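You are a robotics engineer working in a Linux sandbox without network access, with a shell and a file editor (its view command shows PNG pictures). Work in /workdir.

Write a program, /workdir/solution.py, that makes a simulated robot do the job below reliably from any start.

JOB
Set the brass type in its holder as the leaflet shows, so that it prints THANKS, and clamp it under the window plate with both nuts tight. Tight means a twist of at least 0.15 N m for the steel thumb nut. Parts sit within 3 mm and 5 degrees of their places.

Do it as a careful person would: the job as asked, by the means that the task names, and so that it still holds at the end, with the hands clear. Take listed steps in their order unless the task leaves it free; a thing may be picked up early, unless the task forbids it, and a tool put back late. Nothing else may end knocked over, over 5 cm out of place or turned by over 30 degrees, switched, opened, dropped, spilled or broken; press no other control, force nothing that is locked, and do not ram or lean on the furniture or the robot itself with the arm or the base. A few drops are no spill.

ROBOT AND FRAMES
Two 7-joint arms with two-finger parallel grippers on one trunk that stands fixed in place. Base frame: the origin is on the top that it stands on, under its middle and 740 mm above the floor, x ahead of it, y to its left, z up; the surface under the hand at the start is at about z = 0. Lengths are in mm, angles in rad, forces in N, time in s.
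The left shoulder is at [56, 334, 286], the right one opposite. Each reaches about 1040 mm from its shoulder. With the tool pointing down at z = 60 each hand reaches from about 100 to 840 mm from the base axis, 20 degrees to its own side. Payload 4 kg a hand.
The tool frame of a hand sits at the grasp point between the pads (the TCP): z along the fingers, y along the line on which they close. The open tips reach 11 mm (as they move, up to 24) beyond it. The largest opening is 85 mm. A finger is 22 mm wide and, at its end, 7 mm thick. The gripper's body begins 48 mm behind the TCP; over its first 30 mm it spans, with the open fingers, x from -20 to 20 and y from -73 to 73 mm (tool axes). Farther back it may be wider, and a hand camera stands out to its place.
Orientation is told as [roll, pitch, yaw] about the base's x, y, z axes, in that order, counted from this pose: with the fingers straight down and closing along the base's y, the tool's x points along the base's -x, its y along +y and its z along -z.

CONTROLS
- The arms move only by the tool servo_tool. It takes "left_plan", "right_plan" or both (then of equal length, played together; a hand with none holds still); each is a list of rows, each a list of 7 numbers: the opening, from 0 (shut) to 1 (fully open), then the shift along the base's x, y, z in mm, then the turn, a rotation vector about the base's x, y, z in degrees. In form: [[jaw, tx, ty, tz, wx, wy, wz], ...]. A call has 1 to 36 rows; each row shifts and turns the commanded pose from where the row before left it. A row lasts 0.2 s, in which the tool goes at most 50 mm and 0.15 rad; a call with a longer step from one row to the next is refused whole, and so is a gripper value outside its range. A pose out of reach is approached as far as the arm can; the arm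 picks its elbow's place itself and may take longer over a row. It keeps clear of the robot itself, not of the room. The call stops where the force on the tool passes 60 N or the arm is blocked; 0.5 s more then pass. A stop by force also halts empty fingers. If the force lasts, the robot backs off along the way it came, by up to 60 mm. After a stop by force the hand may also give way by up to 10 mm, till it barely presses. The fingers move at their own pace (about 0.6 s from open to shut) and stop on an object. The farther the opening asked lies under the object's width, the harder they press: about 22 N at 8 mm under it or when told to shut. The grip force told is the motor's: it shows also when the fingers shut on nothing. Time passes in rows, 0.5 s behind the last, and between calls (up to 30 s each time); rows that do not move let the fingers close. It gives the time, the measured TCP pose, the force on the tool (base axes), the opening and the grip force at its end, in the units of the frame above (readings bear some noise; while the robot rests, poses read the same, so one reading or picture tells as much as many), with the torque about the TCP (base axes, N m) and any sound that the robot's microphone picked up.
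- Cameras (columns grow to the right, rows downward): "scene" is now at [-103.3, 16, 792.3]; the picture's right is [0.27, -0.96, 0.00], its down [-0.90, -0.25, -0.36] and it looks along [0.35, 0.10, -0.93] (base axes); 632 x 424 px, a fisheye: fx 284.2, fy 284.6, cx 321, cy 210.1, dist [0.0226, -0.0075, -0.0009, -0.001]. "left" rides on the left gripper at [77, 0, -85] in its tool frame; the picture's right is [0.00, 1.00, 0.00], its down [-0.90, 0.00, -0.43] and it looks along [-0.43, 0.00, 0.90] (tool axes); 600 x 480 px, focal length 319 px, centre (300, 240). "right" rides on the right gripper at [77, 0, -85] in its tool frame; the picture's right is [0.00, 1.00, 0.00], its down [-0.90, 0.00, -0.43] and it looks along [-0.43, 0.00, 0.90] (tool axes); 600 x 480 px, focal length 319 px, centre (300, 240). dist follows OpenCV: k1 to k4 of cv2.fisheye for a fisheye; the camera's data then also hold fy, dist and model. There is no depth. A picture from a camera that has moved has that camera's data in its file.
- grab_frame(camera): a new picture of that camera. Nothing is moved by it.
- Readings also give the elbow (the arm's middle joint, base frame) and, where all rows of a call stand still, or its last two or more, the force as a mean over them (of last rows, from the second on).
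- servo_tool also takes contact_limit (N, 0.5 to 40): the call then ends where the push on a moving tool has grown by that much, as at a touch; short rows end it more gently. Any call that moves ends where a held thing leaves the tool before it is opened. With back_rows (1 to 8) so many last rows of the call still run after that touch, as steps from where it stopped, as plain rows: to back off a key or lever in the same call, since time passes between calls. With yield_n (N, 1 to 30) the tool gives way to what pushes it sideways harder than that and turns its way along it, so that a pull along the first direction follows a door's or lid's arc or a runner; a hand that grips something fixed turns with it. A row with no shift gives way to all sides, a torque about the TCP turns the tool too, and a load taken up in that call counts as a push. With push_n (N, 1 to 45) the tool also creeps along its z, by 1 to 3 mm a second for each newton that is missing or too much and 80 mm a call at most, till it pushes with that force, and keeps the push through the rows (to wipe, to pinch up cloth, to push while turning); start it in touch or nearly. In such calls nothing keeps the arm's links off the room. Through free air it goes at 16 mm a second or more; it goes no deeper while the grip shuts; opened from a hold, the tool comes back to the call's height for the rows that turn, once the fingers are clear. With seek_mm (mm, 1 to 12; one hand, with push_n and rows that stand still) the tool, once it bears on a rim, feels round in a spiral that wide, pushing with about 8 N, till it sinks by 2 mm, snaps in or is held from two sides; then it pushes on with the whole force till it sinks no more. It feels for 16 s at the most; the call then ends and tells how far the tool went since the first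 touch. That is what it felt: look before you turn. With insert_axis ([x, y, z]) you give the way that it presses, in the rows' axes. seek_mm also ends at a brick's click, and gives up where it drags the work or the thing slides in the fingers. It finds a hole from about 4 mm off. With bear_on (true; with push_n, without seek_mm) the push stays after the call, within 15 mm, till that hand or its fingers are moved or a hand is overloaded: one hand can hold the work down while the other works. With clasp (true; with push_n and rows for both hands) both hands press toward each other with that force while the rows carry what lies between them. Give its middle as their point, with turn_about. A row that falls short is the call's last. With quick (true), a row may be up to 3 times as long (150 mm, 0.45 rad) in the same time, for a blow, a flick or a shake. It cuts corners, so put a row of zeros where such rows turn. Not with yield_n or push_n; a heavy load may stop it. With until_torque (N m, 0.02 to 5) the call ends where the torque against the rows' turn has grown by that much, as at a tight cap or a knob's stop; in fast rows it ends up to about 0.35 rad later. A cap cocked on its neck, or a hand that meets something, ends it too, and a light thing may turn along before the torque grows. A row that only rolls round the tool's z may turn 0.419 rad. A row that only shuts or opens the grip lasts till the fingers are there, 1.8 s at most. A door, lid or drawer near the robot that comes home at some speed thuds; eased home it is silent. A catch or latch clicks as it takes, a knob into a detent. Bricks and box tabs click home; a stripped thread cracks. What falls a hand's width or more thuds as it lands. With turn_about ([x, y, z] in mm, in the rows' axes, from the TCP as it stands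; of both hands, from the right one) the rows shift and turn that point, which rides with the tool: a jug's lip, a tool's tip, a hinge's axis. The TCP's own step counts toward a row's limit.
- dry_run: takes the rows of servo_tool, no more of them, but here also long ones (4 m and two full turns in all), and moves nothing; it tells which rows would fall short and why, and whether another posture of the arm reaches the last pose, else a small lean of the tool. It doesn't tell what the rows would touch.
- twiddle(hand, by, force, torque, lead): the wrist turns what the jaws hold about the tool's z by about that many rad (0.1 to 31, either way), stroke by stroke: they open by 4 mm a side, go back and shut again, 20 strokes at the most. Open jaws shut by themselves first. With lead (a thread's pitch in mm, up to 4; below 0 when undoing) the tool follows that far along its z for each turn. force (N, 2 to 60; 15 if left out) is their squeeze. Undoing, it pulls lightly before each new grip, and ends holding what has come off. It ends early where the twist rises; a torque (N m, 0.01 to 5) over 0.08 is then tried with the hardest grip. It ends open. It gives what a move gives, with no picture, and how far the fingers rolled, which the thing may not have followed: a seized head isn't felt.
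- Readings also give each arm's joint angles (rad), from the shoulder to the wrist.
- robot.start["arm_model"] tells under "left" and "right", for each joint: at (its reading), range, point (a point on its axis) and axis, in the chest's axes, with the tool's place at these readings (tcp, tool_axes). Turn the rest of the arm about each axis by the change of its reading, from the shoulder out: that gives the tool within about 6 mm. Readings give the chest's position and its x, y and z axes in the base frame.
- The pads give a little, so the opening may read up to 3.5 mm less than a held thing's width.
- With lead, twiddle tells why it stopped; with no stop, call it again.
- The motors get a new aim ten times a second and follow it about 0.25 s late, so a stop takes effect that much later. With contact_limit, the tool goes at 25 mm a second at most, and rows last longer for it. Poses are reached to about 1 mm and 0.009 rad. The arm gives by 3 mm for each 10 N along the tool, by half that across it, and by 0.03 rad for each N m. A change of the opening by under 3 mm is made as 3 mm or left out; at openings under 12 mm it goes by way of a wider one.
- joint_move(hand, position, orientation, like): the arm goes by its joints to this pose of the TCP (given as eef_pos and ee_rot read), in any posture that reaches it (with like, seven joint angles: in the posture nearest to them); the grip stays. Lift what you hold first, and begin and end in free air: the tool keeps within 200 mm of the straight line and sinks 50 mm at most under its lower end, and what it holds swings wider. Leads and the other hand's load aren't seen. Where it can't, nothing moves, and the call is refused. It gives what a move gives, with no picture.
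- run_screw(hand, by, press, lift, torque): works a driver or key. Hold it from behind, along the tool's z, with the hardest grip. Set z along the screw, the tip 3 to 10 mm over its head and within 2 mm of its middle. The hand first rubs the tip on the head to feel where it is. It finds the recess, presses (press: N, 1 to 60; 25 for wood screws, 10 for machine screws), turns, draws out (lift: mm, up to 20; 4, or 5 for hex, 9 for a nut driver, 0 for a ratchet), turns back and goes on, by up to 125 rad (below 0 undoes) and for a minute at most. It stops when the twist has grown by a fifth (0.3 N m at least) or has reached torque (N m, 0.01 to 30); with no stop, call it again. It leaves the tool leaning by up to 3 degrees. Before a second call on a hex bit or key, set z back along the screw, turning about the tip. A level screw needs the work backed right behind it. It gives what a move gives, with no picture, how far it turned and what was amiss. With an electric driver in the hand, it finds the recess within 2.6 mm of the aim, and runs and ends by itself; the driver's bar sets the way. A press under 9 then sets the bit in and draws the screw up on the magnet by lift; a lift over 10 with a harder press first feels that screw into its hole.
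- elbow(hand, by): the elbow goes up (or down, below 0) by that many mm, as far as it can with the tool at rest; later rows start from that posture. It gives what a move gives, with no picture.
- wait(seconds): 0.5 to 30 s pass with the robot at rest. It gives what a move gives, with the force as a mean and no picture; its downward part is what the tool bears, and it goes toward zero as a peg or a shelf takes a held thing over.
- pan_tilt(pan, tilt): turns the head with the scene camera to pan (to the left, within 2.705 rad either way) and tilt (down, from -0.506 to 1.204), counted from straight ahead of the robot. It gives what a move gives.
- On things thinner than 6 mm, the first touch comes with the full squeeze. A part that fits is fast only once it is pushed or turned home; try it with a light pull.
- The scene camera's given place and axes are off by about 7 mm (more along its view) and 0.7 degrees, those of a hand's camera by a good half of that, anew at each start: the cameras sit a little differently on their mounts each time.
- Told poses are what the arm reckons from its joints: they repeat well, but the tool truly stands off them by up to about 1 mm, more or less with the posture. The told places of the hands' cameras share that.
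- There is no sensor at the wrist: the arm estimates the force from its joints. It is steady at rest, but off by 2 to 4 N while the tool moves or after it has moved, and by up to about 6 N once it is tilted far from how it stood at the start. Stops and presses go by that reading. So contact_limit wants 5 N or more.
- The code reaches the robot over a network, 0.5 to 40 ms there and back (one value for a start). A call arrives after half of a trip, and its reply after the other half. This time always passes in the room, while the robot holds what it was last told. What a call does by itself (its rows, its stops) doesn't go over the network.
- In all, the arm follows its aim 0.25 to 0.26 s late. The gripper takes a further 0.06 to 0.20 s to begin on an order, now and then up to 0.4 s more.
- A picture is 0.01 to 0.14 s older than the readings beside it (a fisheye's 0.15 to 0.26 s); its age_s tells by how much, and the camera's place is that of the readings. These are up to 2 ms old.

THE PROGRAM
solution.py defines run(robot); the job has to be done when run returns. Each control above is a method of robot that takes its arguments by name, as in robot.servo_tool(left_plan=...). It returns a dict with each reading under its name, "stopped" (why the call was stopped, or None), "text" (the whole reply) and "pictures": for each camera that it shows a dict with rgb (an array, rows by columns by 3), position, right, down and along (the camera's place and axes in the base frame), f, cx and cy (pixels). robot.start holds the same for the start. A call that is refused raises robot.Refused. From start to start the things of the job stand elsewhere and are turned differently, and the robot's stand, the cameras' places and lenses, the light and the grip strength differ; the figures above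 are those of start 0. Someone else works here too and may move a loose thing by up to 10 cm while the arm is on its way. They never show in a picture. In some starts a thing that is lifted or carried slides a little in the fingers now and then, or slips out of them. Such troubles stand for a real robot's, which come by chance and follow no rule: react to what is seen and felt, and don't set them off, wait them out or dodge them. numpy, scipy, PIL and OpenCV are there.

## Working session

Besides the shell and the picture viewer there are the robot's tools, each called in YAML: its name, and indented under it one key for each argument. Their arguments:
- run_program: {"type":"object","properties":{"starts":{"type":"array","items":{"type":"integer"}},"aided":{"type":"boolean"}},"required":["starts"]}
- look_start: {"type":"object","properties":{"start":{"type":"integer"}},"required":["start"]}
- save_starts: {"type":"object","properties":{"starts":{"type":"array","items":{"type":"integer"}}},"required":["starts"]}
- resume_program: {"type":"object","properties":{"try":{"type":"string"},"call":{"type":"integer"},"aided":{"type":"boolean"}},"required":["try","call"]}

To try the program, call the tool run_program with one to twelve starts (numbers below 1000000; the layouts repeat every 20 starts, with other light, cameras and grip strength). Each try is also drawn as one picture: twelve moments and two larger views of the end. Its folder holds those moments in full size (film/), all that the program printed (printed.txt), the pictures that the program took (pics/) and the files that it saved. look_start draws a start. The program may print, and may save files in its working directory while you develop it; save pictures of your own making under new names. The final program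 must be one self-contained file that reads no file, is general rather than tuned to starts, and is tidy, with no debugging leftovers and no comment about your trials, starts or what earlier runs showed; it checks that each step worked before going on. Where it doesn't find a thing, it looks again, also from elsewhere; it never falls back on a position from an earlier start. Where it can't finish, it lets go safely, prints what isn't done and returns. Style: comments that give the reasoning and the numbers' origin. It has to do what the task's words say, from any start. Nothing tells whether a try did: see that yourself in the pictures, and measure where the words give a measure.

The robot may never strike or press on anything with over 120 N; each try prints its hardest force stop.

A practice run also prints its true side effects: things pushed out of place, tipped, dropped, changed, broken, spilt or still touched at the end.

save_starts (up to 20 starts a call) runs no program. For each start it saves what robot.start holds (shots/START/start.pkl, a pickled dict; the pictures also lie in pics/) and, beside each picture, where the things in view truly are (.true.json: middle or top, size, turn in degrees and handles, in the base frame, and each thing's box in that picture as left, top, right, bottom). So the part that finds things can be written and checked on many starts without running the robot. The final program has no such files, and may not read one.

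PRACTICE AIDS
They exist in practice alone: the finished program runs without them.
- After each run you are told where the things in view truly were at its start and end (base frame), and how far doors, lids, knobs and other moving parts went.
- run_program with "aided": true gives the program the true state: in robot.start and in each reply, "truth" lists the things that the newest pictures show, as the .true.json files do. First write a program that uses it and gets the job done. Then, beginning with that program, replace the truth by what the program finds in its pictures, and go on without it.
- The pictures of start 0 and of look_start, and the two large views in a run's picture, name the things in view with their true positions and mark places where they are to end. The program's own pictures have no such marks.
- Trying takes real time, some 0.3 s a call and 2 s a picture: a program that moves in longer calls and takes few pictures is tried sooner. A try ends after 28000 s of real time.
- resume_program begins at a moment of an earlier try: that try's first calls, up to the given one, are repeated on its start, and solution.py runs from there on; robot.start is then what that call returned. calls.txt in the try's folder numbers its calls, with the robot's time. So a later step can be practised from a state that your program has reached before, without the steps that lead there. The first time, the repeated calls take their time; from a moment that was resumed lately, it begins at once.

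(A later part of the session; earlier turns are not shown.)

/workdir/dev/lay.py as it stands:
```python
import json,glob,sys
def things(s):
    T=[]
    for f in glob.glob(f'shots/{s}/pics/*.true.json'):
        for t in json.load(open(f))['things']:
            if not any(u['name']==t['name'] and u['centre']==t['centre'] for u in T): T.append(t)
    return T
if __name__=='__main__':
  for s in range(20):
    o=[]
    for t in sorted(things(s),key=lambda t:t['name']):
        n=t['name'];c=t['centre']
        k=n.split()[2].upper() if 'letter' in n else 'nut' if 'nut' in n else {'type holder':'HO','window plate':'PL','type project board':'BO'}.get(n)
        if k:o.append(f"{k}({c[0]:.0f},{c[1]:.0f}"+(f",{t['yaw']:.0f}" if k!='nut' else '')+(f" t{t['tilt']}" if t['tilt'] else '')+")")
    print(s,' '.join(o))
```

```bash
cd /workdir; cat dev/p6_hand.py
```

```text
# ---------------------------------------------------------------- the hands

OPEN = 85.0
CAMERA = np.array([77.0, 0.0, -85.0])  # in the tool's axes
TOUCH = 6.0  # N; the force reading wanders by up to 4 N in a move
APPROACH = 45.0  # the straight run in to a grip: from there the camera sees the part just above the fingertips


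def upright(x, y, z, yaw):
    return shift(x, y, z) @ turn(z=yaw) @ DOWN


def robot_body(arms):
    """The head's mast with its round foot and bracket, and the arms' own columns, as the hand cameras show them."""
    mast = [Shape([box(0, 0, (-48, 0))], radius=48), Shape([box((-45, 62), 70, (0, 105)), box((-60, 10), 60, (0, 800))])]
    return ([Thing("mast", np.eye(4), shape) for shape in mast]
            + [Thing("arm", shift(*arm.points[0, :2]), Shape([box(0, 0, (0, 290))], radius=48)) for arm in arms])


@functools.cache
def hand_skin(opening):
    """Points all over the fingers, the camera and the wrist, in the tool's axes; closest together at the tips."""
    fingers = [skin(solid, spacing) for solid, spacing in zip(finger_boxes(opening), (2.5, 4, 8) * 2)]
    housings = [skin(box((-60, 98), 32, (-125, -75)), 10), skin(box(60, 84, (-90, -46)), 10)]
    wrist = [[point for point, _, _ in circle(0, z, 48, 20)] for z in range(-340, -80, 16)]
    return np.concatenate(fingers + housings + wrist)


class Hand:
    """One arm with its gripper and camera. It asks the bench what to keep clear of, and to get the other arm away."""

    def __init__(self, robot, name, bench):
        self.robot, self.name = robot, name
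        self.obstacles, self.make_way = bench.obstacles, functools.partial(bench.make_way_for, self)
        self.side = 1 if name == "left" else -1
        self.arm = Arm(robot.start["arm_model"][name], pose_of(robot.start["chest position"], robot.start["chest axes"]))
        self.camera = Camera()
        self.opening = OPEN  # as asked for
        self.load = None  # the thing that it holds
        self.hold = None  # and its pose in the tool's axes
        self.note(robot.start)

    def note(self, reply):
        """Takes in a reply's readings. Raises Trouble if the fingers have closed up on their load."""
        self.pose = self.camera.bias @ shift(*reply[f"{self.name}_eef_pos"])
        self.pose[:3, :3] = Rotation.from_euler("xyz", reply[f"{self.name}_ee_rot"]).as_matrix() @ DOWN[:3, :3]
        self.aim = self.pose
        self.angles = np.array(reply[f"{self.name}_joint angles"])
        self.width = reply[f"{self.name}_width"]
        if self.load:
            self.load.pose = self.pose @ self.hold
            if self.width < 12:  # the thinnest part, held at all, is 16 mm across
                lost, self.load = self.load, None
                raise Trouble(f"the {lost.name} has slipped out of the fingers", lost)
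        return reply.get("stopped")

    def look(self):
        return View(self.robot.grab_frame(camera=self.name)["pictures"][self.name], self.camera, self.pose, self.width)

    def servo(self, steps, **options):
        rows = [[self.opening / OPEN, *map(float, step)] for step in steps]
        return self.note(self.robot.servo_tool(**{f"{self.name}_plan": rows}, **options))

    def set_jaws(self, opening):
        if opening != self.opening:
            self.opening = opening
            self.servo([np.zeros(6)])

    def step_to(self, target):
        return np.r_[(target - self.aim)[:3, 3], rotation_vector(target @ inverse(self.aim))]

    def glide(self, target, pace=20.0, feel=False):
        """A short, straight move of pace mm a row. With feel it ends at a touch; returns whether it did."""
        step = self.step_to(target)
        count = int(np.clip(np.ceil(max(np.linalg.norm(step[:3]) / pace, np.linalg.norm(step[3:]) / 6)), 1, 36))
        stopped = self.servo([step / count] * count, **({"contact_limit": TOUCH} if feel else {}))
        if stopped and not feel:
            raise Trouble(f"the {self.name} hand was stopped: {stopped}")
        if not stopped:
            miss = offset(target, self.pose)
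            if abs(miss).max() > 3:
                raise Trouble(f"the {self.name} hand has fallen short")
            # Rows count from the last aim. The arm lands about 0.3 mm off that, partly by sag and partly by
            # chance, so half of the miss is made up for in the next move.
            self.aim = moved(target, miss / 2)
        return bool(stopped)

    def has_room(self, pose, opening, margin, but=None):
        """Whether the hand and its load keep the margin from everything else at this pose."""
        points = hand_skin(round(opening))
        if self.load:
            points = np.concatenate([points, *(carry(self.hold, skin(solid, 6)) for solid in self.load.shape.solids)])
        points = carry(pose, points)
        return not any(body.touches(points, margin) for body in self.obstacles() if body not in (self.load, but))

    def reaches(self, *poses):
        return all(self.arm.posture(pose) is not None for pose in poses)

    def spares_robot(self, pose):
        """Whether the robot itself finds the arm clear of its mast and its other arm at this pose."""
        row = [self.opening / OPEN, *map(float, self.step_to(pose))]
        return "no clear posture" not in self.robot.dry_run(**{f"{self.name}_plan": [row]})["text"]

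    def route_is_clear(self, stops):
        """Whether there is room on the way through these poses, with all joints turning in step."""
        angles = self.angles
        for stop in stops:
            goal = self.arm.posture(stop)
            if goal is None:
                return False
            count = int(np.degrees(abs(goal - angles) @ (1, 1, 1, 1, 0.5, 0.5, 0.2)) / 2) + 2  # about 10 mm apart
            for between in np.linspace(angles, goal, count)[1:]:
                pose = self.arm.forward(between)[0]
                leeway = min(np.linalg.norm((pose - end)[:3, 3]) for end in (self.pose, stops[-1]))
                if not self.has_room(pose, self.width, min(8, leeway / 5 - 1)):  # the two ends may be tight
                    return False
                if pose[2, 3] < min(self.pose[2, 3], stops[-1][2, 3], 100) - 10:  # no dip: things may have been moved
                    return False
            angles = goal
        return True

    def travel(self, target):
        """A long move, by joints so that the elbow stays up, on the lowest clear route: a slip then does least harm."""
        def hub(pose):
            return upright(310, np.clip(pose[1, 3], -220, 220), max(pose[2, 3], 170), heading(pose @ DOWN))

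        start = self.pose
        routes = [[]] + [[shift(z=lift) @ start, shift(z=lift) @ target] for lift in (25, 60, 120)]
        routes += [[hub(target)], [hub(start)], [hub(start), hub(target)],
                   [shift(z=60) @ start, hub(start), hub(target), shift(z=60) @ target]]
        for route in routes:
            if self.route_is_clear(route + [target]) and all(map(self.swing, route + [target])):
                return
        raise Trouble(f"the {self.name} hand has no clear way")

    def swing(self, pose):
        """One move by joints. Returns False if the robot refuses it."""
        told = inverse(self.camera.bias) @ pose @ DOWN
        try:
            reply = self.robot.joint_move(hand=self.name, position=told[:3, 3].tolist(),
                                          orientation=Rotation.from_matrix(told[:3, :3]).as_euler("xyz").tolist(),
                                          like=self.arm.posture(pose).tolist())
        except self.robot.Refused:
            return False
        if self.note(reply):
            raise Trouble(f"the {self.name} hand was stopped: {reply['stopped']}")
        return True

    def viewpoint(self, point, bearing, slant, yaw, distance):
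        """The pose from which the camera looks at a point from this bearing, slanting off the vertical.

        The point lies 10 degrees off the tool's z, which is half way between the picture's top and the fingers.
        """
        toward = -(turn(z=bearing) @ turn(y=slant))[:3, 2]
        pose = turn(z=yaw) @ DOWN
        axis = np.cross((pose @ turn(y=-10))[:3, 2], toward)
        pose = turn(*unit(axis) * np.degrees(np.arcsin(np.linalg.norm(axis)))) @ pose
        return shift(*(point - distance * toward - carry(pose, CAMERA))) @ pose

    def effort(self, pose):
        """The widest turn of a joint on the way to a pose, in rad; endless if it is out of reach."""
        angles = self.arm.posture(pose)
        return np.inf if angles is None else abs(angles - self.angles).max()

    def look_at(self, point, bearing, slant, distance, yaws=range(0, 360, 40)):
        """A view of a point from about this side, or None."""
        others, above = [body for body in self.obstacles() if body is not self.load], point + np.array([[0, 0, 45]])
        for angle, aside in itertools.product((slant, 0.6 * slant), (0, 30, -30, 60, -60)):
            poses = [self.viewpoint(point, bearing + aside, angle, yaw, distance) for yaw in yaws]
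            if any(body.hides(carry(poses[0], CAMERA), above)[0] for body in others):
                continue
            for pose in sorted(poses, key=self.effort):
                if self.has_room(pose, self.width, 12) and self.reaches(pose):
                    self.make_way()
                    if self.spares_robot(pose):
                        self.travel(pose)
                        return self.look()
        return None

    def park(self):
        """High up on its own side, where the other arm passes under it."""
        pose = upright(330, 400 * self.side, 500, 60 * self.side)
        if np.linalg.norm((pose - self.pose)[:3, 3]) > 10:
            self.travel(pose)

    def take(self, thing, tool, width):
        """Runs in to the tool's pose, shuts the fingers on a thing of this width and lifts it."""
        self.glide(tool @ shift(z=-25))
        if self.glide(tool, pace=4, feel=True) and np.linalg.norm((tool - self.pose)[:3, 3]) > 3:
            raise Trouble(f"the fingers have met something on the way to the {thing.name}", thing)
        self.set_jaws(0)
        if abs(self.width - width) > 4:  # the pads give by up to 3.5 mm
            raise Trouble(f"the fingers have not got the {thing.name}", thing)
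        hold = inverse(self.pose) @ thing.pose
        self.load, self.hold = thing, shift(y=-hold[1, 3]) @ hold  # the fingers centre it
        self.glide(shift(z=APPROACH) @ self.pose)

    def release(self):
        """Opens the fingers by 5 mm a side and draws them back."""
        self.load = None
        self.set_jaws(min(OPEN, max(self.width, NUT_WIDTH) + 10))
        self.glide(self.pose @ shift(z=-APPROACH))

    def put_down(self, place):
        """Lowers the load till it rests at about this pose, and lets go."""
        tool = place @ inverse(self.hold)
        self.travel(shift(z=APPROACH) @ tool)
        self.glide(shift(z=12) @ tool, pace=5, feel=True) or self.glide(shift(z=-5) @ tool, pace=1.5, feel=True)
        self.release()


# ---------------------------------------------------------------- grips

Grip = collections.namedtuple("Grip", "tool width cost")  # the tool's pose in the part's axes
STEEPEST = 62.0  # a hand that leans more than this brings its wrist down to the table


def grip_at(site, width, depth, pitch=0, aside=0):
    """Closing along the site's y, with the tips depth beyond it. Deep grips on the pads' middles hold best."""
    tool = site @ turn(y=pitch) @ DOWN @ shift(aside, 0, depth - finger_reach(width))
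    return Grip(tool, width, abs(aside) - 4 * depth)


def fitting_grips(thing):
    """The grips with which a part can go into its place."""
    if thing.name == "nut":  # on the tool's axis, the tips 2 mm above its underside
        return [grip_at(turn(z=spin), NUT_WIDTH, 3) for spin in range(0, 360, 15)]
    if thing.name == "plate":  # across the middle, the tips 3 mm below it unless it lies flat on something
        return [grip_at(shift(x) @ turn(z=spin), PLATE_WIDTH, depth)
                for depth in (8, 3.3) for x in (0, 12, -12) for spin in (0, 180)]
    # The tips stay 2.5 mm above the foot, and the 22 mm wide fingers 2 mm behind the face that meets the row.
    site = shift(TYPES[thing.name][0] / 2 - 13, 0, FOOT_HEIGHT + 2.5 - TYPE_HEIGHT / 2)
    return [grip_at(site @ turn(z=spin), BODY_WIDTH, 0) for spin in (0, 180)]


def all_grips(thing):
    """The grips for just moving a part: a nut across any diameter; a type across its body, foot or thickness."""
    if thing.name == "nut":
        sites, depths = [(turn(z=spin), NUT_WIDTH) for spin in range(0, 360, 15)], (3, 1, -1)
    else:
        thickness, depths = np.ptp(thing.shape.solids[0][:, 0]), (5, 2, -1)
        sites = [(shift(z=z) @ turn(z=spin + flip), width) for flip in (0, 180) for z, spin, width in (
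            (FOOT_HEIGHT / 2, 0, BODY_WIDTH), ((FOOT_HEIGHT - TYPE_HEIGHT) / 2, 0, FOOT_WIDTH), (0, 90, thickness))]
    return [grip_at(site, width, depth, pitch, aside) for site, width in sites for pitch in range(-180, 180, 15)
            if tilt(thing.pose @ site @ turn(y=pitch)) < STEEPEST for depth in depths for aside in (0, 7, -7)]


def opening_for(hand, thing, grip):
    """How wide to open for a grip: 6 mm a side, or 3 in a tight spot. None if the hand cannot get at it."""
    tool = thing.pose @ grip.tool
    if hand.has_room(tool, grip.width, 0.8, but=thing) and hand.reaches(tool, tool @ shift(z=-APPROACH)):
        for opening in (grip.width + 12, grip.width + 6):
            if all(hand.has_room(tool @ shift(z=-back), opening, 1.5) for back in (0, 10, 25, APPROACH)):
                return opening
    return None
```

```bash
cd /workdir; cat dev/p7_bench.py
```

```text
# ---------------------------------------------------------------- keeping track of what is where

# x, y, z and yaw of the left hand for its wide views; the right hand's are mirrored. The second set is for a search.
STATIONS = ((260, 150, 280, 0), (260, 230, 300, 90), (260, 30, 300, 90), (270, 100, 280, 180))
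MORE_STATIONS = ((330, 380, 300, 60), (380, 150, 300, 90), (230, 20, 260, 150), (240, 160, 240, 30))
TURNS_ALIKE = ("H", "N", "S", "plate")  # the same after half a turn
MET = 0.55  # the share of its edges that a thing has to meet; a true fit makes 0.8 or more, a false one about 0.3


class Bench:
    """Both hands, and what their cameras have shown of the things on the table."""

    def __init__(self, robot):
        self.hands = [Hand(robot, name, self) for name in ("left", "right")]  # the one at work comes first
        table = Shape([box(4000, 4000, (-100, 0))] + [box(4000, (y, 2 * y), 4000) for y in (-590, 590)])
        self.room = [Thing("table", np.eye(4), table)] + robot_body([hand.arm for hand in self.hands])
        self.board = self.leaflet = self.blocks = self.holder = self.plate = None
        self.parts = []  # types and nuts

    def things(self):
        return [thing for thing in (self.holder, self.plate, *self.parts) if thing]

    def obstacles(self):
        return self.room + [thing for thing in (self.board, self.leaflet, self.blocks) if thing] + self.things()

    def named(self, *names):
        return [part for part in self.parts if part.name in names]

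    def make_way_for(self, hand):
        self.hands.sort(key=lambda other: other is not hand)
        self.hands[1].park()

    def look_at(self, point, bearing, slant, distance):
        """A view by the hand at work or, if that cannot get there, by the other one."""
        for hand in list(self.hands):
            view = hand.look_at(point, bearing, slant, distance)
            if view:
                return view
        return None

    def look_round(self, point, slant=20, distance=190):
        """Views from three sides, or from two where there is little room; all by one hand, as they then agree best."""
        for hand in list(self.hands):
            views = list(filter(None, [hand.look_at(point, bearing, slant, distance) for bearing in (30, 150, 270)]))
            if len(views) > 1:
                return views
        return []

    def survey(self, stations):
        views = []
        for hand in list(self.hands):
            hand.make_way()
            hand.set_jaws(OPEN)
            for x, y, z, yaw in stations:
                pose = shift(x, hand.side * y, z) @ turn(z=hand.side * yaw) @ turn(y=12) @ DOWN
                if hand.has_room(pose, OPEN, 12) and hand.reaches(pose):
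                    hand.travel(pose)
                    views.append(hand.look())
        return Survey(views, self.room[1:])

    def set_up(self):
        """Finds the large things, and by them how each camera sits on its mount."""
        survey = self.survey(STATIONS)
        survey.balance()
        self.board = survey.rectangle("board", (0, 0), 0.1, BOARD_TOP)
        self.leaflet = survey.leaflet(self.board)
        self.holder = survey.rectangle("holder", STEEL, 0.07, HOLDER_TOP)
        self.plate = survey.rectangle("plate", TEAL, 0.25, PLATE_REST)
        shared = None
        for hand in list(self.hands):
            self.calibrate(hand, [view for view in survey.views if view.camera is hand.camera])
            shared = shared or (*self.holder.position[:2], HOLDER_TOP)
            error = shift(*(shared - self.holder.position))  # each arm is off by about 1 mm in its own way
            hand.camera.bias, hand.pose = error @ hand.camera.bias, error @ hand.pose
            self.holder.pose, self.plate.pose = error @ self.holder.pose, error @ self.plate.pose
        fit([self.board], survey.views, (5, 5, 0.5, 0.1, 0.1, 2), (10, 6, 4, 2))
        self.board.pose = levelled(self.board.pose, BOARD_TOP)
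        self.leaflet = survey.leaflet(self.board)
        self.turn_holder_by_mark()
        self.blocks = Thing("blocks", levelled(self.plate.pose, PLATE_REST))
        return survey

    def calibrate(self, hand, views):
        """With the hand turned three ways over the same two things, a fault of the mount shifts each view differently."""
        between = 0.7 * self.holder.position + 0.3 * self.plate.position
        for yaw, side, slant in ((180, 0, 8), (180, 180, 32), (90, 180, 12), (0, 180, 32), (0, 0, 8)):
            views.append(hand.look_at(between, hand.side * yaw + side, slant, 220, [hand.side * yaw]))
        hand.camera.mount = np.eye(4)
        met = fit([self.holder, self.plate], list(filter(None, views)), (4, 4, 1, 0.3, 0.3, 2),
                  (10, 10, 6, 4, 3, 2, 2), calibrate=True)
        if min(met) < MET:
            raise Trouble("the holder and the plate have not been found")

    def turn_holder_by_mark(self):
        """The leaflet shows the holder with its red mark in front; that side becomes its -y."""
        redness = {}
        for spin in (0, 180):
            pose = self.holder.pose @ turn(z=spin)
            mark = carry(pose, [(x, -23, z) for x in range(-24, 25, 4) for z in (-6, -8.5, -11)])
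            view = self.look_at(mark.mean(0), heading(pose) - 90, 35, 200)
            if view:
                red, blue = sample(view.tint(), view.project(mark)[None])[0].T
                redness[spin] = np.percentile(red + np.minimum(blue, 0), 75)  # brass is reddish too, but lacks blue
        if max(redness.values(), default=0) < 0.3:
            raise Trouble("the holder's red mark has not been seen")
        self.holder.pose = self.holder.pose @ turn(z=max(redness, key=redness.get))

    def is_over_holder(self, thing):
        return np.all(abs(offset(self.holder.pose, thing.pose)[:2]) < self.holder.shape.corners.max(0)[:2])

    def assembly(self):
        """The holder and all that rests on it."""
        return [thing for thing in self.things() if self.is_over_holder(thing) and thing is not self.hands[0].load]

    def move_holder(self, pose):
        change = pose @ inverse(self.holder.pose)
        for thing in self.assembly():
            thing.pose = change @ thing.pose

    def track_holder(self, views):
        """Follows the holder by its edges; under the plate, also by the parts on it. Raises Trouble if it is gone."""
        members = [self.holder]
        if self.is_over_holder(self.plate):
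            members = [thing for thing in self.assembly() if thing.name != "nut"]
        levelling = levelled(self.holder.pose, HOLDER_TOP) @ inverse(self.holder.pose)
        seen = [Thing(thing.name, levelling @ thing.pose) for thing in members]
        others = seen + [thing for thing in self.things() if thing not in members]
        if fit(seen[:1], views, (3, 3, 0.5, 0.3, 0.3, 2), (10, 6, 4, 3, 2, 2), others, seen[1:])[0] < MET:
            raise Trouble("the holder is not where it was")
        self.move_holder(seen[0].pose)

    def align(self, thing):
        """Takes a part that is the same after half a turn the way round that the holder lies."""
        if thing.name in TURNS_ALIKE and thing.pose[:3, 0] @ self.holder.pose[:3, 0] < 0:
            thing.pose = thing.pose @ turn(z=180)

    def find_again(self, thing, tint, tolerance, heights, survey):
        """The holder's or the plate's pose: where it was or where the survey shows it, at any of these heights."""
        for guess in (thing, survey.rectangle(thing.name, tint, tolerance, heights[0])):
            views = self.look_round(guess.position, distance=230)
            trials = [Thing(thing.name, levelled(guess.pose, z)) for z in heights]
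            others = [other for other in self.things() if other is not thing]
            met = [fit([trial], views, (6, 6, 4, 3, 3, 3), (12, 10, 6, 4, 3, 2, 2), others)[0] for trial in trials]
            if views and max(met) > MET:
                return trials[np.argmax(met)].pose
        raise Trouble(f"the {thing.name} has not been found")

    def examine(self, name, spot):
        """Looks for a type or a nut at a spot, if need be again from lower down, and notes it."""
        for slant in (20, 35):
            views = self.look_round(spot, slant)
            thing = recognise(name, spot, views, self.things()) if views else None
            if thing:
                break
        else:
            return None
        for floor in (0, BOARD_TOP):
            standing = floor - thing.shape.corners[:, 2].min()
            if tilt(thing.pose) < 3 and abs(thing.position[2] - standing) < 3:
                thing.pose = levelled(thing.pose, standing)
        self.align(thing)
        self.parts = [part for part in self.parts if np.linalg.norm(part.position - thing.position) > 9
                      and not (part.name == thing.name and part.name in TYPES)] + [thing]
        return thing

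    def find_parts(self, survey):
        """Has a close look at all brass that is not yet known, and at likely spots while a nut is missing."""
        self.parts = [part for part in self.parts if part.name != "lump"]
        room = self.room + [self.leaflet]
        for spot in sorted(survey.brass_spots(self.parts, room), key=lambda spot: self.hands[0].side * spot[1]):
            if all(part.distance(spot) > 2 for part in self.parts) and not self.examine("type", spot):
                self.parts.append(Thing("lump", shift(*spot)))
        covers = [Thing(thing.name, thing.pose, Shape([box(*np.ptp(thing.shape.corners, axis=0)[:2], 60)]))
                  for thing in (self.plate, self.holder)]  # the window and the pocket are not bare ground
        for spot in survey.steel_spots(self.board, room + covers + [self.blocks] + self.parts)[:6]:
            if len(self.named("nut")) < 2:
                self.examine("nut", spot)

    def is_complete(self):
        return len(self.named("nut")) >= 2 and len(self.named(*WORD, "type")) >= len(WORD)

    def take_stock(self, stray=None):
        """Brings the picture of the table up to date. A stray part is first looked for where it was last seen."""
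        if stray in self.parts:
            self.parts.remove(stray)
            below = np.r_[stray.position[:2], 35 if self.is_over_holder(stray) else 16]
            if self.examine("nut" if stray.name == "nut" else "type", below) and self.is_complete():
                return
        if self.blocks:
            survey = self.survey(STATIONS)
            self.plate.pose = self.find_again(self.plate, TEAL, 0.25, (PLATE_REST, 13, 33, 45), survey)
            if not self.is_over_holder(self.plate):
                before = self.holder.pose
                self.move_holder(self.find_again(self.holder, STEEL, 0.07, (HOLDER_TOP,), survey))
                if before[:3, 0] @ self.holder.pose[:3, 0] < 0:
                    self.move_holder(self.holder.pose @ turn(z=180))
        else:
            survey = self.set_up()
        self.align(self.plate)
        self.find_parts(survey)
        if not self.is_complete():
            self.find_parts(self.survey(MORE_STATIONS))

    def confirm(self, thing, views):
        """Fits a thing where it is believed to be. Raises Trouble if it is not there."""
        spread = (3, 3, 0.3, 0.3, 0.3, 5) if tilt(thing.pose) < 3 else (1, 1, 1, 2, 2, 2)
        seen = Thing(thing.name, thing.pose)
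        met = fit([seen], views, spread, (8, 6, 4, 3, 2, 2), [other for other in self.things() if other is not thing])
        if met[0] < MET:
            raise Trouble(f"the {thing.name} is not where it was", thing)
        thing.pose = seen.pose
```

```bash
cd /workdir; cat dev/p8_job.py
```

```text
# ---------------------------------------------------------------- the job

PLAY = 0.3  # left between two types; the pocket is 4 mm longer than the word, and the rest is kept for the last one
DITHER = ((0, 0), (0, 0), (0, 0.5), (0, -0.5), (0.6, 0), (-0.6, 0), (0, 1), (0, -1))  # for a part that has not gone in
TWIST = 0.3  # N m, twice what is asked for
RESTS = (turn(), turn(y=90), turn(y=-90))  # a type stands, or lies on one of its flat sides
ATTEMPTS = 6  # at any one step


def seat(name, side=0):
    """A part's place in the holder's axes. Mirrored type reads from right to left, so T goes to the +x end."""
    if name == "plate":
        return shift(z=PLATE_THICKNESS)
    if name == "nut":
        return shift(side * STUD_X, 0, PLATE_THICKNESS + NUT_HEIGHT / 2)
    widths = [PLAY + TYPES[letter][0] for letter in WORD[:WORD.index(name) + 1]]
    return shift(POCKET_LENGTH / 2 - sum(widths) + TYPES[name][0] / 2, 0, TYPE_HEIGHT / 2 - POCKET_DEPTH)


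class Job(Bench):
    """The steps of the leaflet. Which one is due is told from where the things are, so it can go on after a mishap."""

    def __init__(self, robot):
        super().__init__(robot)
        self.tight = []  # the nuts that have taken the full twist

    def is_seated(self, thing):
        """Inside the 3 mm and 5 degrees that are allowed, with a margin for the measurement."""
        miss = abs(offset(self.holder.pose @ seat(thing.name), thing.pose))
        return np.all(miss < (2.3, 1.5, 1.5, 3.5, 3.5, 3.5))

    def nut_on(self, side):
        """The nut that is on this stud, at least by its first millimetre, or None."""
        for nut in self.named("nut"):
            miss = offset(self.holder.pose @ seat("nut", side), nut.pose)
            if np.linalg.norm(miss[:2]) < 2 and miss[2] < STUD_HEIGHT - PLATE_THICKNESS - 1 and tilt(nut.pose) < 10:
                return nut
        return None

    def steps_left(self):
        """What is still to do, in the leaflet's order: a description, and what does it."""
        steps = [(f"set the {letter}", functools.partial(self.set_type, letter)) for letter in WORD
                 if not any(map(self.is_seated, self.named(letter)))]
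        if not self.plate or not self.is_seated(self.plate):
            steps.append(("lay the plate on", self.lay_plate))
        ends = (("first", 1), ("second", -1))
        steps += [(f"put the {name} nut on", functools.partial(self.start_nut, side)) for name, side in ends
                  if not self.nut_on(side)]
        return steps + [(f"tighten the {name} nut", functools.partial(self.tighten, side)) for name, side in ends
                        if self.nut_on(side) not in self.tight]

    # -------- fetching

    def choose_grip(self, thing, grips, places):
        """A hand, a grip and an opening that get the thing to one of these places, and that place; or None."""
        for hand, grip in itertools.product(list(self.hands), grips):
            opening = opening_for(hand, thing, grip)
            for place in places(hand, grip) if opening else ():
                tools = [pose @ grip.tool for pose in (thing.pose, place)]
                if hand.reaches(tools[1], shift(z=APPROACH) @ tools[1]):
                    hand.make_way()
                    if all(map(hand.spares_robot, tools)):
                        return hand, grip, opening, place
                    break
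        return None

    def pick_up(self, thing, hand, grip, opening):
        """The last look is from right above the grip, as the thing may have been moved while the arm was on its way."""
        hand.set_jaws(opening)
        hand.travel(thing.pose @ grip.tool @ shift(z=-APPROACH))
        self.confirm(thing, [hand.look()])
        hand.take(thing, thing.pose @ grip.tool, grip.width)

    def fetch(self, thing, place, facing):
        """Takes a part up so that it can go into its place and returns the hand, or else lays it out better.

        If it can, it chooses the grip with which the camera will stand out along the holder's x to this side.
        """
        if tilt(thing.pose) < (25 if thing is self.plate else 3):
            grips = sorted(fitting_grips(thing), key=lambda grip: grip.cost - facing * grip.tool[0, 0])
            choice = self.choose_grip(thing, grips, lambda hand, grip: [self.holder.pose @ place])
            if choice:
                self.pick_up(thing, *choice[:3])
                return choice[0]
        self.lay_out(thing)
        return None

    def free_spots(self, thing):
        """Places in the middle of the board where both hands work well, the roomiest first."""
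        spots = level(np.mgrid[200:400:20, -200:201:20].reshape(2, -1).T, BOARD_TOP + 10)
        spots = spots[self.board.distance(spots + (-25, 0, -10)) + self.board.distance(spots + (25, 0, -10)) < 1]
        room = np.min([other.distance(spots) for other in self.obstacles()[1:] if other not in (thing, self.board)], 0)
        return spots[np.argsort(np.linalg.norm(spots - thing.position, axis=1) / 20 - np.minimum(room, 60))][:6]

    def resting_places(self, thing, attitudes, hand, tool):
        """Poses on free spots, in any of these attitudes, at which there is room for the tool (in the part's axes)."""
        for attitude in attitudes:
            if tilt(attitude @ tool @ DOWN) < STEEPEST:
                height = BOARD_TOP - carry(attitude, thing.shape.corners)[:, 2].min()
                for spot, yaw in itertools.product(self.free_spots(thing), (180, 90, -90, 0)):
                    place = shift(*spot[:2], height) @ turn(z=yaw) @ attitude
                    if hand.has_room(shift(z=1) @ place @ tool, 44, 0.5) and hand.reaches(place @ tool):
                        yield place

    def lay_out(self, thing):
        """Moves a type or nut that leans, lies or is hard to get at to a free spot, upright if one grip can do that."""
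        if thing is self.plate:
            raise Trouble("there is no way to grip the plate", thing)
        grips = sorted(all_grips(thing), key=lambda grip: grip.cost + 0.3 * max(
            tilt(thing.pose @ grip.tool @ DOWN), tilt(grip.tool @ DOWN)))
        for attitudes in (RESTS[:1], RESTS[1:]):
            useful = [grip for grip in grips if min(tilt(one @ grip.tool @ DOWN) for one in attitudes) < STEEPEST]
            choice = self.choose_grip(thing, useful, lambda hand, grip: self.resting_places(thing, attitudes, hand, grip.tool))
            if choice:
                hand, grip, opening, place = choice
                self.pick_up(thing, hand, grip, opening)
                hand.put_down(place)
                self.take_stock(thing)
                return
        raise Trouble(f"there is no way to grip the {thing.name}", thing)

    # -------- fitting

    def sight_load(self, hand):
        """Fits the load in the fingers and the holder in one picture, so that the camera's own errors drop out.

        One picture tells a small part's distance and lean only to about 1.5 mm and 2 degrees. So these are kept
        from the pick as long as it has not slid; if it has, it is gripped afresh.
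        """
        view, load = hand.look(), hand.load
        about_grip = 0.3 + 6 * abs(hand.hold[1, :3])  # it can turn only about the line between the pads
        free, firm = Thing(load.name, load.pose), Thing(load.name, load.pose)
        met = fit([free], [view], np.r_[3, 3, 3, about_grip], (16, 12, 8, 6, 4, 3, 2, 2))[0]
        if load is self.plate:
            seen, slid = free, abs(inverse(hand.pose) @ free.pose)[2, 2] < np.cos(np.radians(10))
        else:
            fit([firm], [view], (2, 2, 0.05, 0.1, 0.1, 0.3))
            seen, slid = firm, gap(firm.pose, load.pose) > 2 or tilt(inverse(load.pose) @ free.pose) > 4
        if met > MET:
            load.pose = (free if slid else seen).pose
            hand.hold = inverse(hand.pose) @ load.pose
        if slid or met < MET:
            raise Trouble(f"the {load.name} has slid in the fingers")
        self.track_holder([view])

    def lower_into(self, hand, place, rim, depth):
        """Lowers the load to a place in the holder's axes. It would meet a rim that far above it if it were off.

        It has gone in once it is depth below the rim. If not, it is lifted, sighted again and tried a little aside.
        """
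        def tool(x, y, z):
            return self.holder.pose @ shift(x, y, z) @ place @ inverse(hand.hold)

        for x, y in DITHER:
            hand.glide(tool(x, y, rim + 3), pace=4, feel=True)
            self.sight_load(hand)
            hand.glide(tool(x, y, rim + 2), pace=2, feel=True)
            hand.glide(tool(x, y, -2.5), pace=1.2, feel=True)
            if offset(self.holder.pose @ place, hand.load.pose)[2] < rim - depth:
                return
        raise Trouble(f"the {hand.load.name} does not go in")

    def set_type(self, letter):
        """A type goes in clear of the row, where it cannot land on its neighbour, and is then slid up to it."""
        if not self.named(letter):
            if not self.named("type"):
                raise Trouble(f"the {letter} has not been found")
            return self.lay_out(self.named("type")[0])
        thing, place = self.named(letter)[0], seat(letter)
        hand = self.fetch(thing, place, 1 if place[0, 3] > 20 else -1)  # so that an end of the holder is in view
        if hand:
            free = place[0, 3] - TYPES[letter][0] / 2 + POCKET_LENGTH / 2
            entry = shift(-min(3, (free - PLAY) / 2)) @ place
            hand.travel(self.holder.pose @ shift(z=35) @ entry @ inverse(hand.hold))
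            self.sight_load(hand)
            self.lower_into(hand, entry, POCKET_DEPTH, 4)
            if letter != WORD[-1]:
                hand.glide(self.holder.pose @ shift(z=0.7) @ place @ inverse(hand.hold), pace=1, feel=True)
            self.let_go(hand, thing)

    def let_go(self, hand, thing):
        hand.release()
        view = hand.look()
        thing.pose = self.holder.pose @ levelled(inverse(self.holder.pose) @ thing.pose, seat(thing.name)[2, 3])
        self.track_holder([view])
        self.confirm(thing, [view])

    def inspect_row(self):
        """Checks each type's place and reads its glyph, which has to be the right one, the right way up."""
        views = self.look_round(self.holder.position, distance=200)
        self.track_holder(views)
        for letter in WORD:
            thing = self.named(letter)[0]
            self.confirm(thing, views)
            read, match = read_glyph(thing, views)
            self.align(read)
            if match < 0.7 or read.name != letter or not self.is_seated(read):
                raise Trouble(f"the {letter} is not set right", thing)

    def lay_plate(self):
        """The plate hides the holder, which is then followed by the glyphs in the window."""
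        if not self.is_over_holder(self.plate):
            self.inspect_row()
        hand = self.fetch(self.plate, seat("plate"), 1)
        hand.travel(self.holder.pose @ shift(z=35) @ inverse(hand.hold))
        self.sight_load(hand)
        self.lower_into(hand, seat("plate"), STUD_HEIGHT, 12)
        self.let_go(hand, self.plate)

    def start_nut(self, side):
        """A nut that is in line drops about 3.5 mm over the stud's tip before the thread takes it."""
        loose = [nut for nut in self.named("nut") if nut not in (self.nut_on(1), self.nut_on(-1))]
        if not loose:
            raise Trouble("a nut has not been found")
        top = shift(z=STUD_HEIGHT - PLATE_THICKNESS - 3.5) @ seat("nut", side)
        nut = min(loose, key=lambda nut: gap(nut.pose, self.holder.pose @ top))
        hand = self.fetch(nut, top, -side)
        if hand:
            hand.travel(self.holder.pose @ shift(z=22) @ top @ inverse(hand.hold))
            self.sight_load(hand)
            self.lower_into(hand, top, 3.5, 1.5)
            self.twirl(hand, nut)

    def twirl(self, hand, nut):
        """One run of strokes, which takes a nut down by about 2.5 turns. Returns whether the twist was reached."""
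        hand.load = None
        stopped = hand.note(hand.robot.twiddle(hand=hand.name, by=31, lead=PITCH, torque=TWIST))
        hand.opening = hand.width
        nut.pose = levelled(nut.pose, hand.pose[2, 3] - hand.hold[2, 3])
        hand.glide(shift(z=APPROACH) @ hand.pose)
        return stopped

    def tighten(self, side):
        nut = self.nut_on(side)
        for _ in range(6):
            grips = sorted(fitting_grips(nut), key=lambda grip: -(nut.pose @ grip.tool)[:3, 0] @ self.holder.pose[:3, 0] * -side)
            choice = self.choose_grip(nut, grips, lambda hand, grip: [nut.pose])
            if not choice:
                raise Trouble("there is no way to grip the nut", nut)
            hand, grip, opening, _ = choice
            hand.set_jaws(opening)
            hand.travel(nut.pose @ grip.tool @ shift(z=-APPROACH))
            view = hand.look()
            self.track_holder([view])
            if fit([nut], [view], (0.2, 0.2, 2, 0.2, 0.2, 0.1), others=self.things())[0] < MET:
                raise Trouble("the nut is not on its stud", nut)
            hand.glide(nut.pose @ grip.tool @ shift(z=-15))
            hand.glide(nut.pose @ grip.tool, pace=3, feel=True)
            hand.hold = inverse(hand.pose) @ nut.pose
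            if self.twirl(hand, nut):
                self.tight.append(nut)
                return

    # -------- the whole

    def get_clear(self):
        """Puts down what a hand still holds, and lifts the hand clear."""
        hand = self.hands[0]
        if hand.load:
            hand.glide(shift(z=20) @ hand.pose)
            places = self.resting_places(hand.load, RESTS, hand, inverse(hand.hold))
            hand.put_down(self.blocks.pose if hand.load is self.plate else next(places))
        elif hand.pose[2, 3] < 90:
            hand.release()

    def carry_out(self):
        tries, stray, fresh = collections.Counter(), None, False
        while True:
            step = "look round"
            try:
                if not fresh:
                    self.get_clear()
                    self.take_stock(stray)
                    fresh = True
                if not self.steps_left():
                    return
                step, action = self.steps_left()[0]
                action()
            except Trouble as trouble:
                print(f"While trying to {step}: {trouble}.")
                stray, fresh = trouble.stray or self.hands[0].load, False
            tries[step] += 1
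            if tries[step] > ATTEMPTS:
                return


def run(robot):
    job = Job(robot)
    job.carry_out()
    job.get_clear()
    for hand in job.hands:
        hand.park()
    undone = [step for step, _ in job.steps_left()]
    print("Not done: " + ", ".join(undone) if undone else "Done: THANKS is set and clamped.")
```

```bash
cd /workdir; cat dev/zlog.py dev/lib.py dev/ed.py; cat dev/t7.py
```

```text
# ======== development only
import builtins, time as _time, traceback, pickle
np.set_printoptions(precision=2, suppress=True, linewidth=220)
_log = open("log.txt", "w"); _S = dict(n=0, pic=0, clock=0.0, depth=0, job=None, t0=_time.time(), dbg=0)
def L(*a): builtins.print(f"[{_S['n']:4d} {_S['clock']:6.0f} {_time.time()-_S['t0']:5.0f}]" + " " * _S['depth'], *a, file=_log, flush=True)
def print(*a): builtins.print(*a); L("PRINT", *a)
def six(P): return np.r_[P[:3, 3], rotation_vector(P @ turn(z=-heading(P)))[:2], heading(P)]
def _s(x):
    if isinstance(x, Thing): return f"{x.name}{six(x.pose)}"
    if isinstance(x, Hand): return x.name
    if isinstance(x, Grip): return f"grip{six(x.tool@DOWN)}w{x.width}"
    if isinstance(x, np.ndarray): return str(six(x if x[2, 2] > 0 else x @ DOWN) if x.shape == (4, 4) else x)
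    if isinstance(x, (list, tuple)): return f"<{len(x)}>" if len(x) > 8 or (x and isinstance(x[0], View)) else "(" + ",".join(map(_s, x)) + ")"
    if isinstance(x, float): return f"{x:.2f}"
    if isinstance(x, (View, Survey)) or callable(x): return "."
    return str(x)
def _wrap(cls, name):
    f = getattr(cls, name)
    def g(self, *a, **k):
        L(">", name, *map(_s, a)); _S['depth'] += 1
        try: r = f(self, *a, **k)
        finally: _S['depth'] -= 1
        if r is not None and not isinstance(r, (View, Survey)): L("<", name, _s(r))
        return r
    setattr(cls, name, g)
for _n in "survey set_up calibrate turn_holder_by_mark find_again examine find_parts take_stock confirm choose_grip pick_up lay_out sight_load lower_into set_type inspect_row lay_plate start_nut twirl tighten get_clear".split():
    if hasattr(Job, _n): _wrap(Job, _n)
for _n in "take release put_down".split(): _wrap(Hand, _n)
_glide = Hand.glide
def glide(self, target, pace=20.0, feel=False):
    r = _glide(self, target, pace, feel); L("glide", _s(target), "miss", offset(target, self.pose), "TOUCH" if r else "", f"w{self.width}"); return r
Hand.glide = glide
_view = View.__init__
def view_init(self, *a):
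    _view(self, *a); self.n = _S['n']; self.args = a
View.__init__ = view_init
def _draw(view, things, others):
    im = cv2.resize((255 * (view.image[:, :, ::-1] / 255.) ** .7).astype('u1'), None, fx=2, fy=2, interpolation=cv2.INTER_CUBIC)
    for t in things:
        p, u, n = sight(t, view, [o for o in others if o is not t])
        for q, ok in zip(u, distinct(u, n)): cv2.circle(im, tuple(np.round(((q + .5) * 2 - .5) * 16).astype(int)), 16, (0, 0, 255) if ok else (255, 128, 0), -1, cv2.LINE_AA, 4)
    return im
_fit = fit; _rec = recognise; _S['quiet'] = False; _FITS = []
def fit(things, views, spread, reaches=(6, 4, 3, 2, 2), others=(), riders=(), calibrate=False):
    before = [t.pose for t in things]; r = _fit(things, views, spread, reaches, others, riders, calibrate)
    if not _S['quiet']:
        for t, b, m in zip(things, before, r): L("fit", _s(t), "by", offset(b, t.pose), f"met {m:.2f}", "views", [v.n for v in views] if len(views) < 4 else len(views))
        if calibrate: L("mount", offset(np.eye(4), views[0].camera.mount))
        _FITS.append(dict(views=[v.n for v in views], things=[(t.name, b, t.pose) for t, b in zip(things, before)], others=[(t.name, t.pose) for t in others if t not in things], spread=spread, reaches=reaches, met=r, riders=[(t.name, t.pose) for t in riders]))
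    return r
def recognise(name, spot, views, others):
    _S['quiet'] = True
    try: r = _rec(name, spot, views, others)
    finally: _S['quiet'] = False
    L("recognise", [v.n for v in views], _s(r)); return r
_VIEWS = {}
_look = Hand.look
def look(self):
    v = _look(self); _VIEWS[v.n] = dict(hand=self.name, told=v.told, f=v.focal, centre=v.centre, tool=self.pose, width=self.width); return v
Hand.look = look
_move = Job.move_holder
class _R:
    def __init__(s, r): s.r = r; s.start = r.start; s.Refused = r.Refused
    def __getattr__(s, name):
        def f(**k):
            _S['n'] += 1
            try: r = getattr(s.r, name)(**k)
            except s.r.Refused as e: L("REFUSED", name, str(e)[:200]); raise
            _S['clock'] = r.get('clock', _S['clock'])
            if name == 'twiddle': L('twiddle', {x: r[x] for x in r if x in ('stopped', 'fingers rolled', 'strokes')}, r['text'].split('clock')[0], r[k['hand'] + '_eef_pos'], r[k['hand'] + '_width'])
            elif name == 'dry_run':
                if 'no clear' in r['text']: L('dry', r['text'][-90:].replace('\n', ' '))
            elif r.get('stopped') and 'as much as was asked' not in r['stopped']: L("STOPPED", name, r['stopped'])
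            for line in r.get('text', '').split('\n'):
                if 'sound' in line or 'heard' in line or 'thud' in line: L("SOUND", line)
            return r
        return f
_init = Job.__init__
def job_init(self, robot): _init(self, robot); _S['job'] = self
Job.__init__ = job_init
_run = run
def run(robot):
    try: _run(_R(robot))
    except Exception: L(traceback.format_exc()); builtins.print(traceback.format_exc()[-600:])
    j = _S['job']
    for t in j.obstacles()[5:]: L("END", _s(t), offset(j.holder.pose, t.pose) if j.holder and j.is_over_holder(t) else "")
    pickle.dump(dict(fits=_FITS, views=_VIEWS, cams={h.name: (h.camera.mount, h.camera.felt, h.camera.bias) for h in j.hands}), open("dbg.pkl", "wb"))
import sys,pickle,glob,time,json,os
sys.path.insert(0,'/workdir/dev')
for _f in sorted(glob.glob('/workdir/dev/p[0-9]_*.py')): exec(compile(open(_f).read(),_f,'exec'))
np.set_printoptions(precision=2,suppress=True,linewidth=220)
from lay import things as true_things
RUNS=sorted(glob.glob('/workdir/runs/00[78]_*/data.pkl'))
def loadrun(f):
    D=pickle.load(open(f,'rb'));cams={h:Camera() for h in('left','right')};V={}
    for k,v in D.items():
        V[k]=View(v,cams[v['hand']],v['pose'],v['width']);V[k].truth=v['truth'] if isinstance(v['truth'],list) else v['truth']['things'];V[k].target=v.get('target');V[k].tool=v['pose'];V[k].opening=v['width']
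    return int(f.split('start')[1].split('/')[0]),V,cams
def draw(view,things,s=2,roi=None,others=(),gam=.7,label=''):
    im=cv2.resize((255*(view.image[:,:,::-1]/255.)**gam).astype('u1'),None,fx=s,fy=s,interpolation=cv2.INTER_CUBIC)
    for t in things:
        p,u,n=sight(t,view,[o for o in others if o is not t]);d=distinct(u,n)
        for q,ok in zip(u,d): cv2.circle(im,tuple(np.round(((q+.5)*s-.5)*16).astype(int)),14,(0,0,255) if ok else (255,128,0),-1,cv2.LINE_AA,4)
    if roi is not None:
        c=(view.project(np.array(roi[0],float))+.5)*s;im=cv2.getRectSubPix(im,(int(roi[1]*s),int(roi[-1]*s)),tuple(map(float,c.round()+.5)))
    cv2.putText(im,label,(3,14),0,.45,(0,255,255),1);return im
def sheet(ims,cols,f='/workdir/w/a.png'):
    H=max(i.shape[0] for i in ims);W=max(i.shape[1] for i in ims);ims=[cv2.copyMakeBorder(i,0,H-i.shape[0],0,W-i.shape[1],0) for i in ims]
    while len(ims)%cols: ims.append(ims[0]*0)
    cv2.imwrite(f,np.vstack([np.hstack(ims[i:i+cols]) for i in range(0,len(ims),cols)]))
def six(P): return np.r_[P[:3,3],rotation_vector(P@turn(z=-heading(P)))[:2],heading(P)]
class Run:
    def __init__(s,d):
        s.d=d if '/' in d else glob.glob(f'/workdir/runs/*{d}')[0];s.D=pickle.load(open(s.d+'/dbg.pkl','rb'));s.cams={}
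        for h,c in s.D['cams'].items(): s.cams[h]=Camera();s.cams[h].mount,s.cams[h].felt,s.cams[h].bias=c
        s.fits=s.D['fits']
    def view(s,n):
        v=s.D['views'][n];rgb=cv2.imread(sorted(glob.glob(s.d+'/pics/*.png'),key=lambda f:int(f.split('/')[-1].split('_')[0]))[3+list(s.D['views']).index(n)])[:,:,::-1];T=v['told']
        V=View(dict(rgb=rgb,position=T[:3,3],right=T[:3,0],down=T[:3,1],along=T[:3,2],f=v['f'],cx=v['centre'][0]+.5,cy=v['centre'][1]+.5),s.cams[v['hand']],v['tool'],v['width']);V.tool=v['tool'];V.n=n;V.opening=v['width'];return V
    def at(s,n): return [f for f in s.fits if n in f['views']]
    def show(s,n,scale=1,roi=None,which=None):
        ts=[Thing(a,c) for f in s.at(n) for a,c in [(x[0],x[2]) for x in f['things']]+f['riders'] if which in(None,a)];o=[Thing(*x) for f in s.at(n)[-1:] for x in f['others']]
        return draw(s.view(n),ts,scale,(ts[0].position,*roi) if roi else None,[x for x in o if x.name not in [t.name for t in ts]],label=str(n))
def sub(f,a,b):
    f=[x for x in __import__('glob').glob('/workdir/dev/*.py') if x.split('/')[-1].startswith(f)][0]
    s=open(f).read();assert s.count(a)==1,(f,a,s.count(a));open(f,'w').write(s.replace(a,b))
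exec(open('dev/lib.py').read())
def face(l):
    top=11;return Shape(SHAPES[l].solids,[loop(level(o,z),1.5,s) for o in TYPES[l][1:] for z,s in((top,1),(top+1,-1))])
ims=[]
for r in sys.argv[1:]:
    R=Run(r);seen=set()
    for f in R.fits:
        n=f['views'][0] if f['views'] else None;name,b,c=f['things'][0]
        if len(f['views'])!=1 or n in seen or name=='holder' or name=='plate' or R.D['views'][n]['width']>25 or name=='type': continue
        seen.add(n);v=R.view(n);t=Thing(name,b,face(name) if name in TYPES else None)
        h0=inverse(v.tool)@b
        if n-2 in seen: t.pose=v.tool@last
        else: print();print(r[-7:],name,end=' ')
        p0=t.pose;m=fit([t],[v],(2,2,.05,.1,.1,.3),(8,6,4,3,2,2))[0];last=inverse(v.tool)@t.pose
        u=Thing(name,t.pose,t.shape);m2=fit([u],[v],(3,3,3,.3,8,.3),(3,2,2))[0]
        print(n,offset(p0,t.pose)[:2],f'{m:.2f} free',offset(t.pose,u.pose)[[2,4]],end=' | ')
        if n in(303,305,177,331) : ims.append(draw(v,[t],2.4,(t.position,110,110),label=str(n)))
sheet(ims,5)
```

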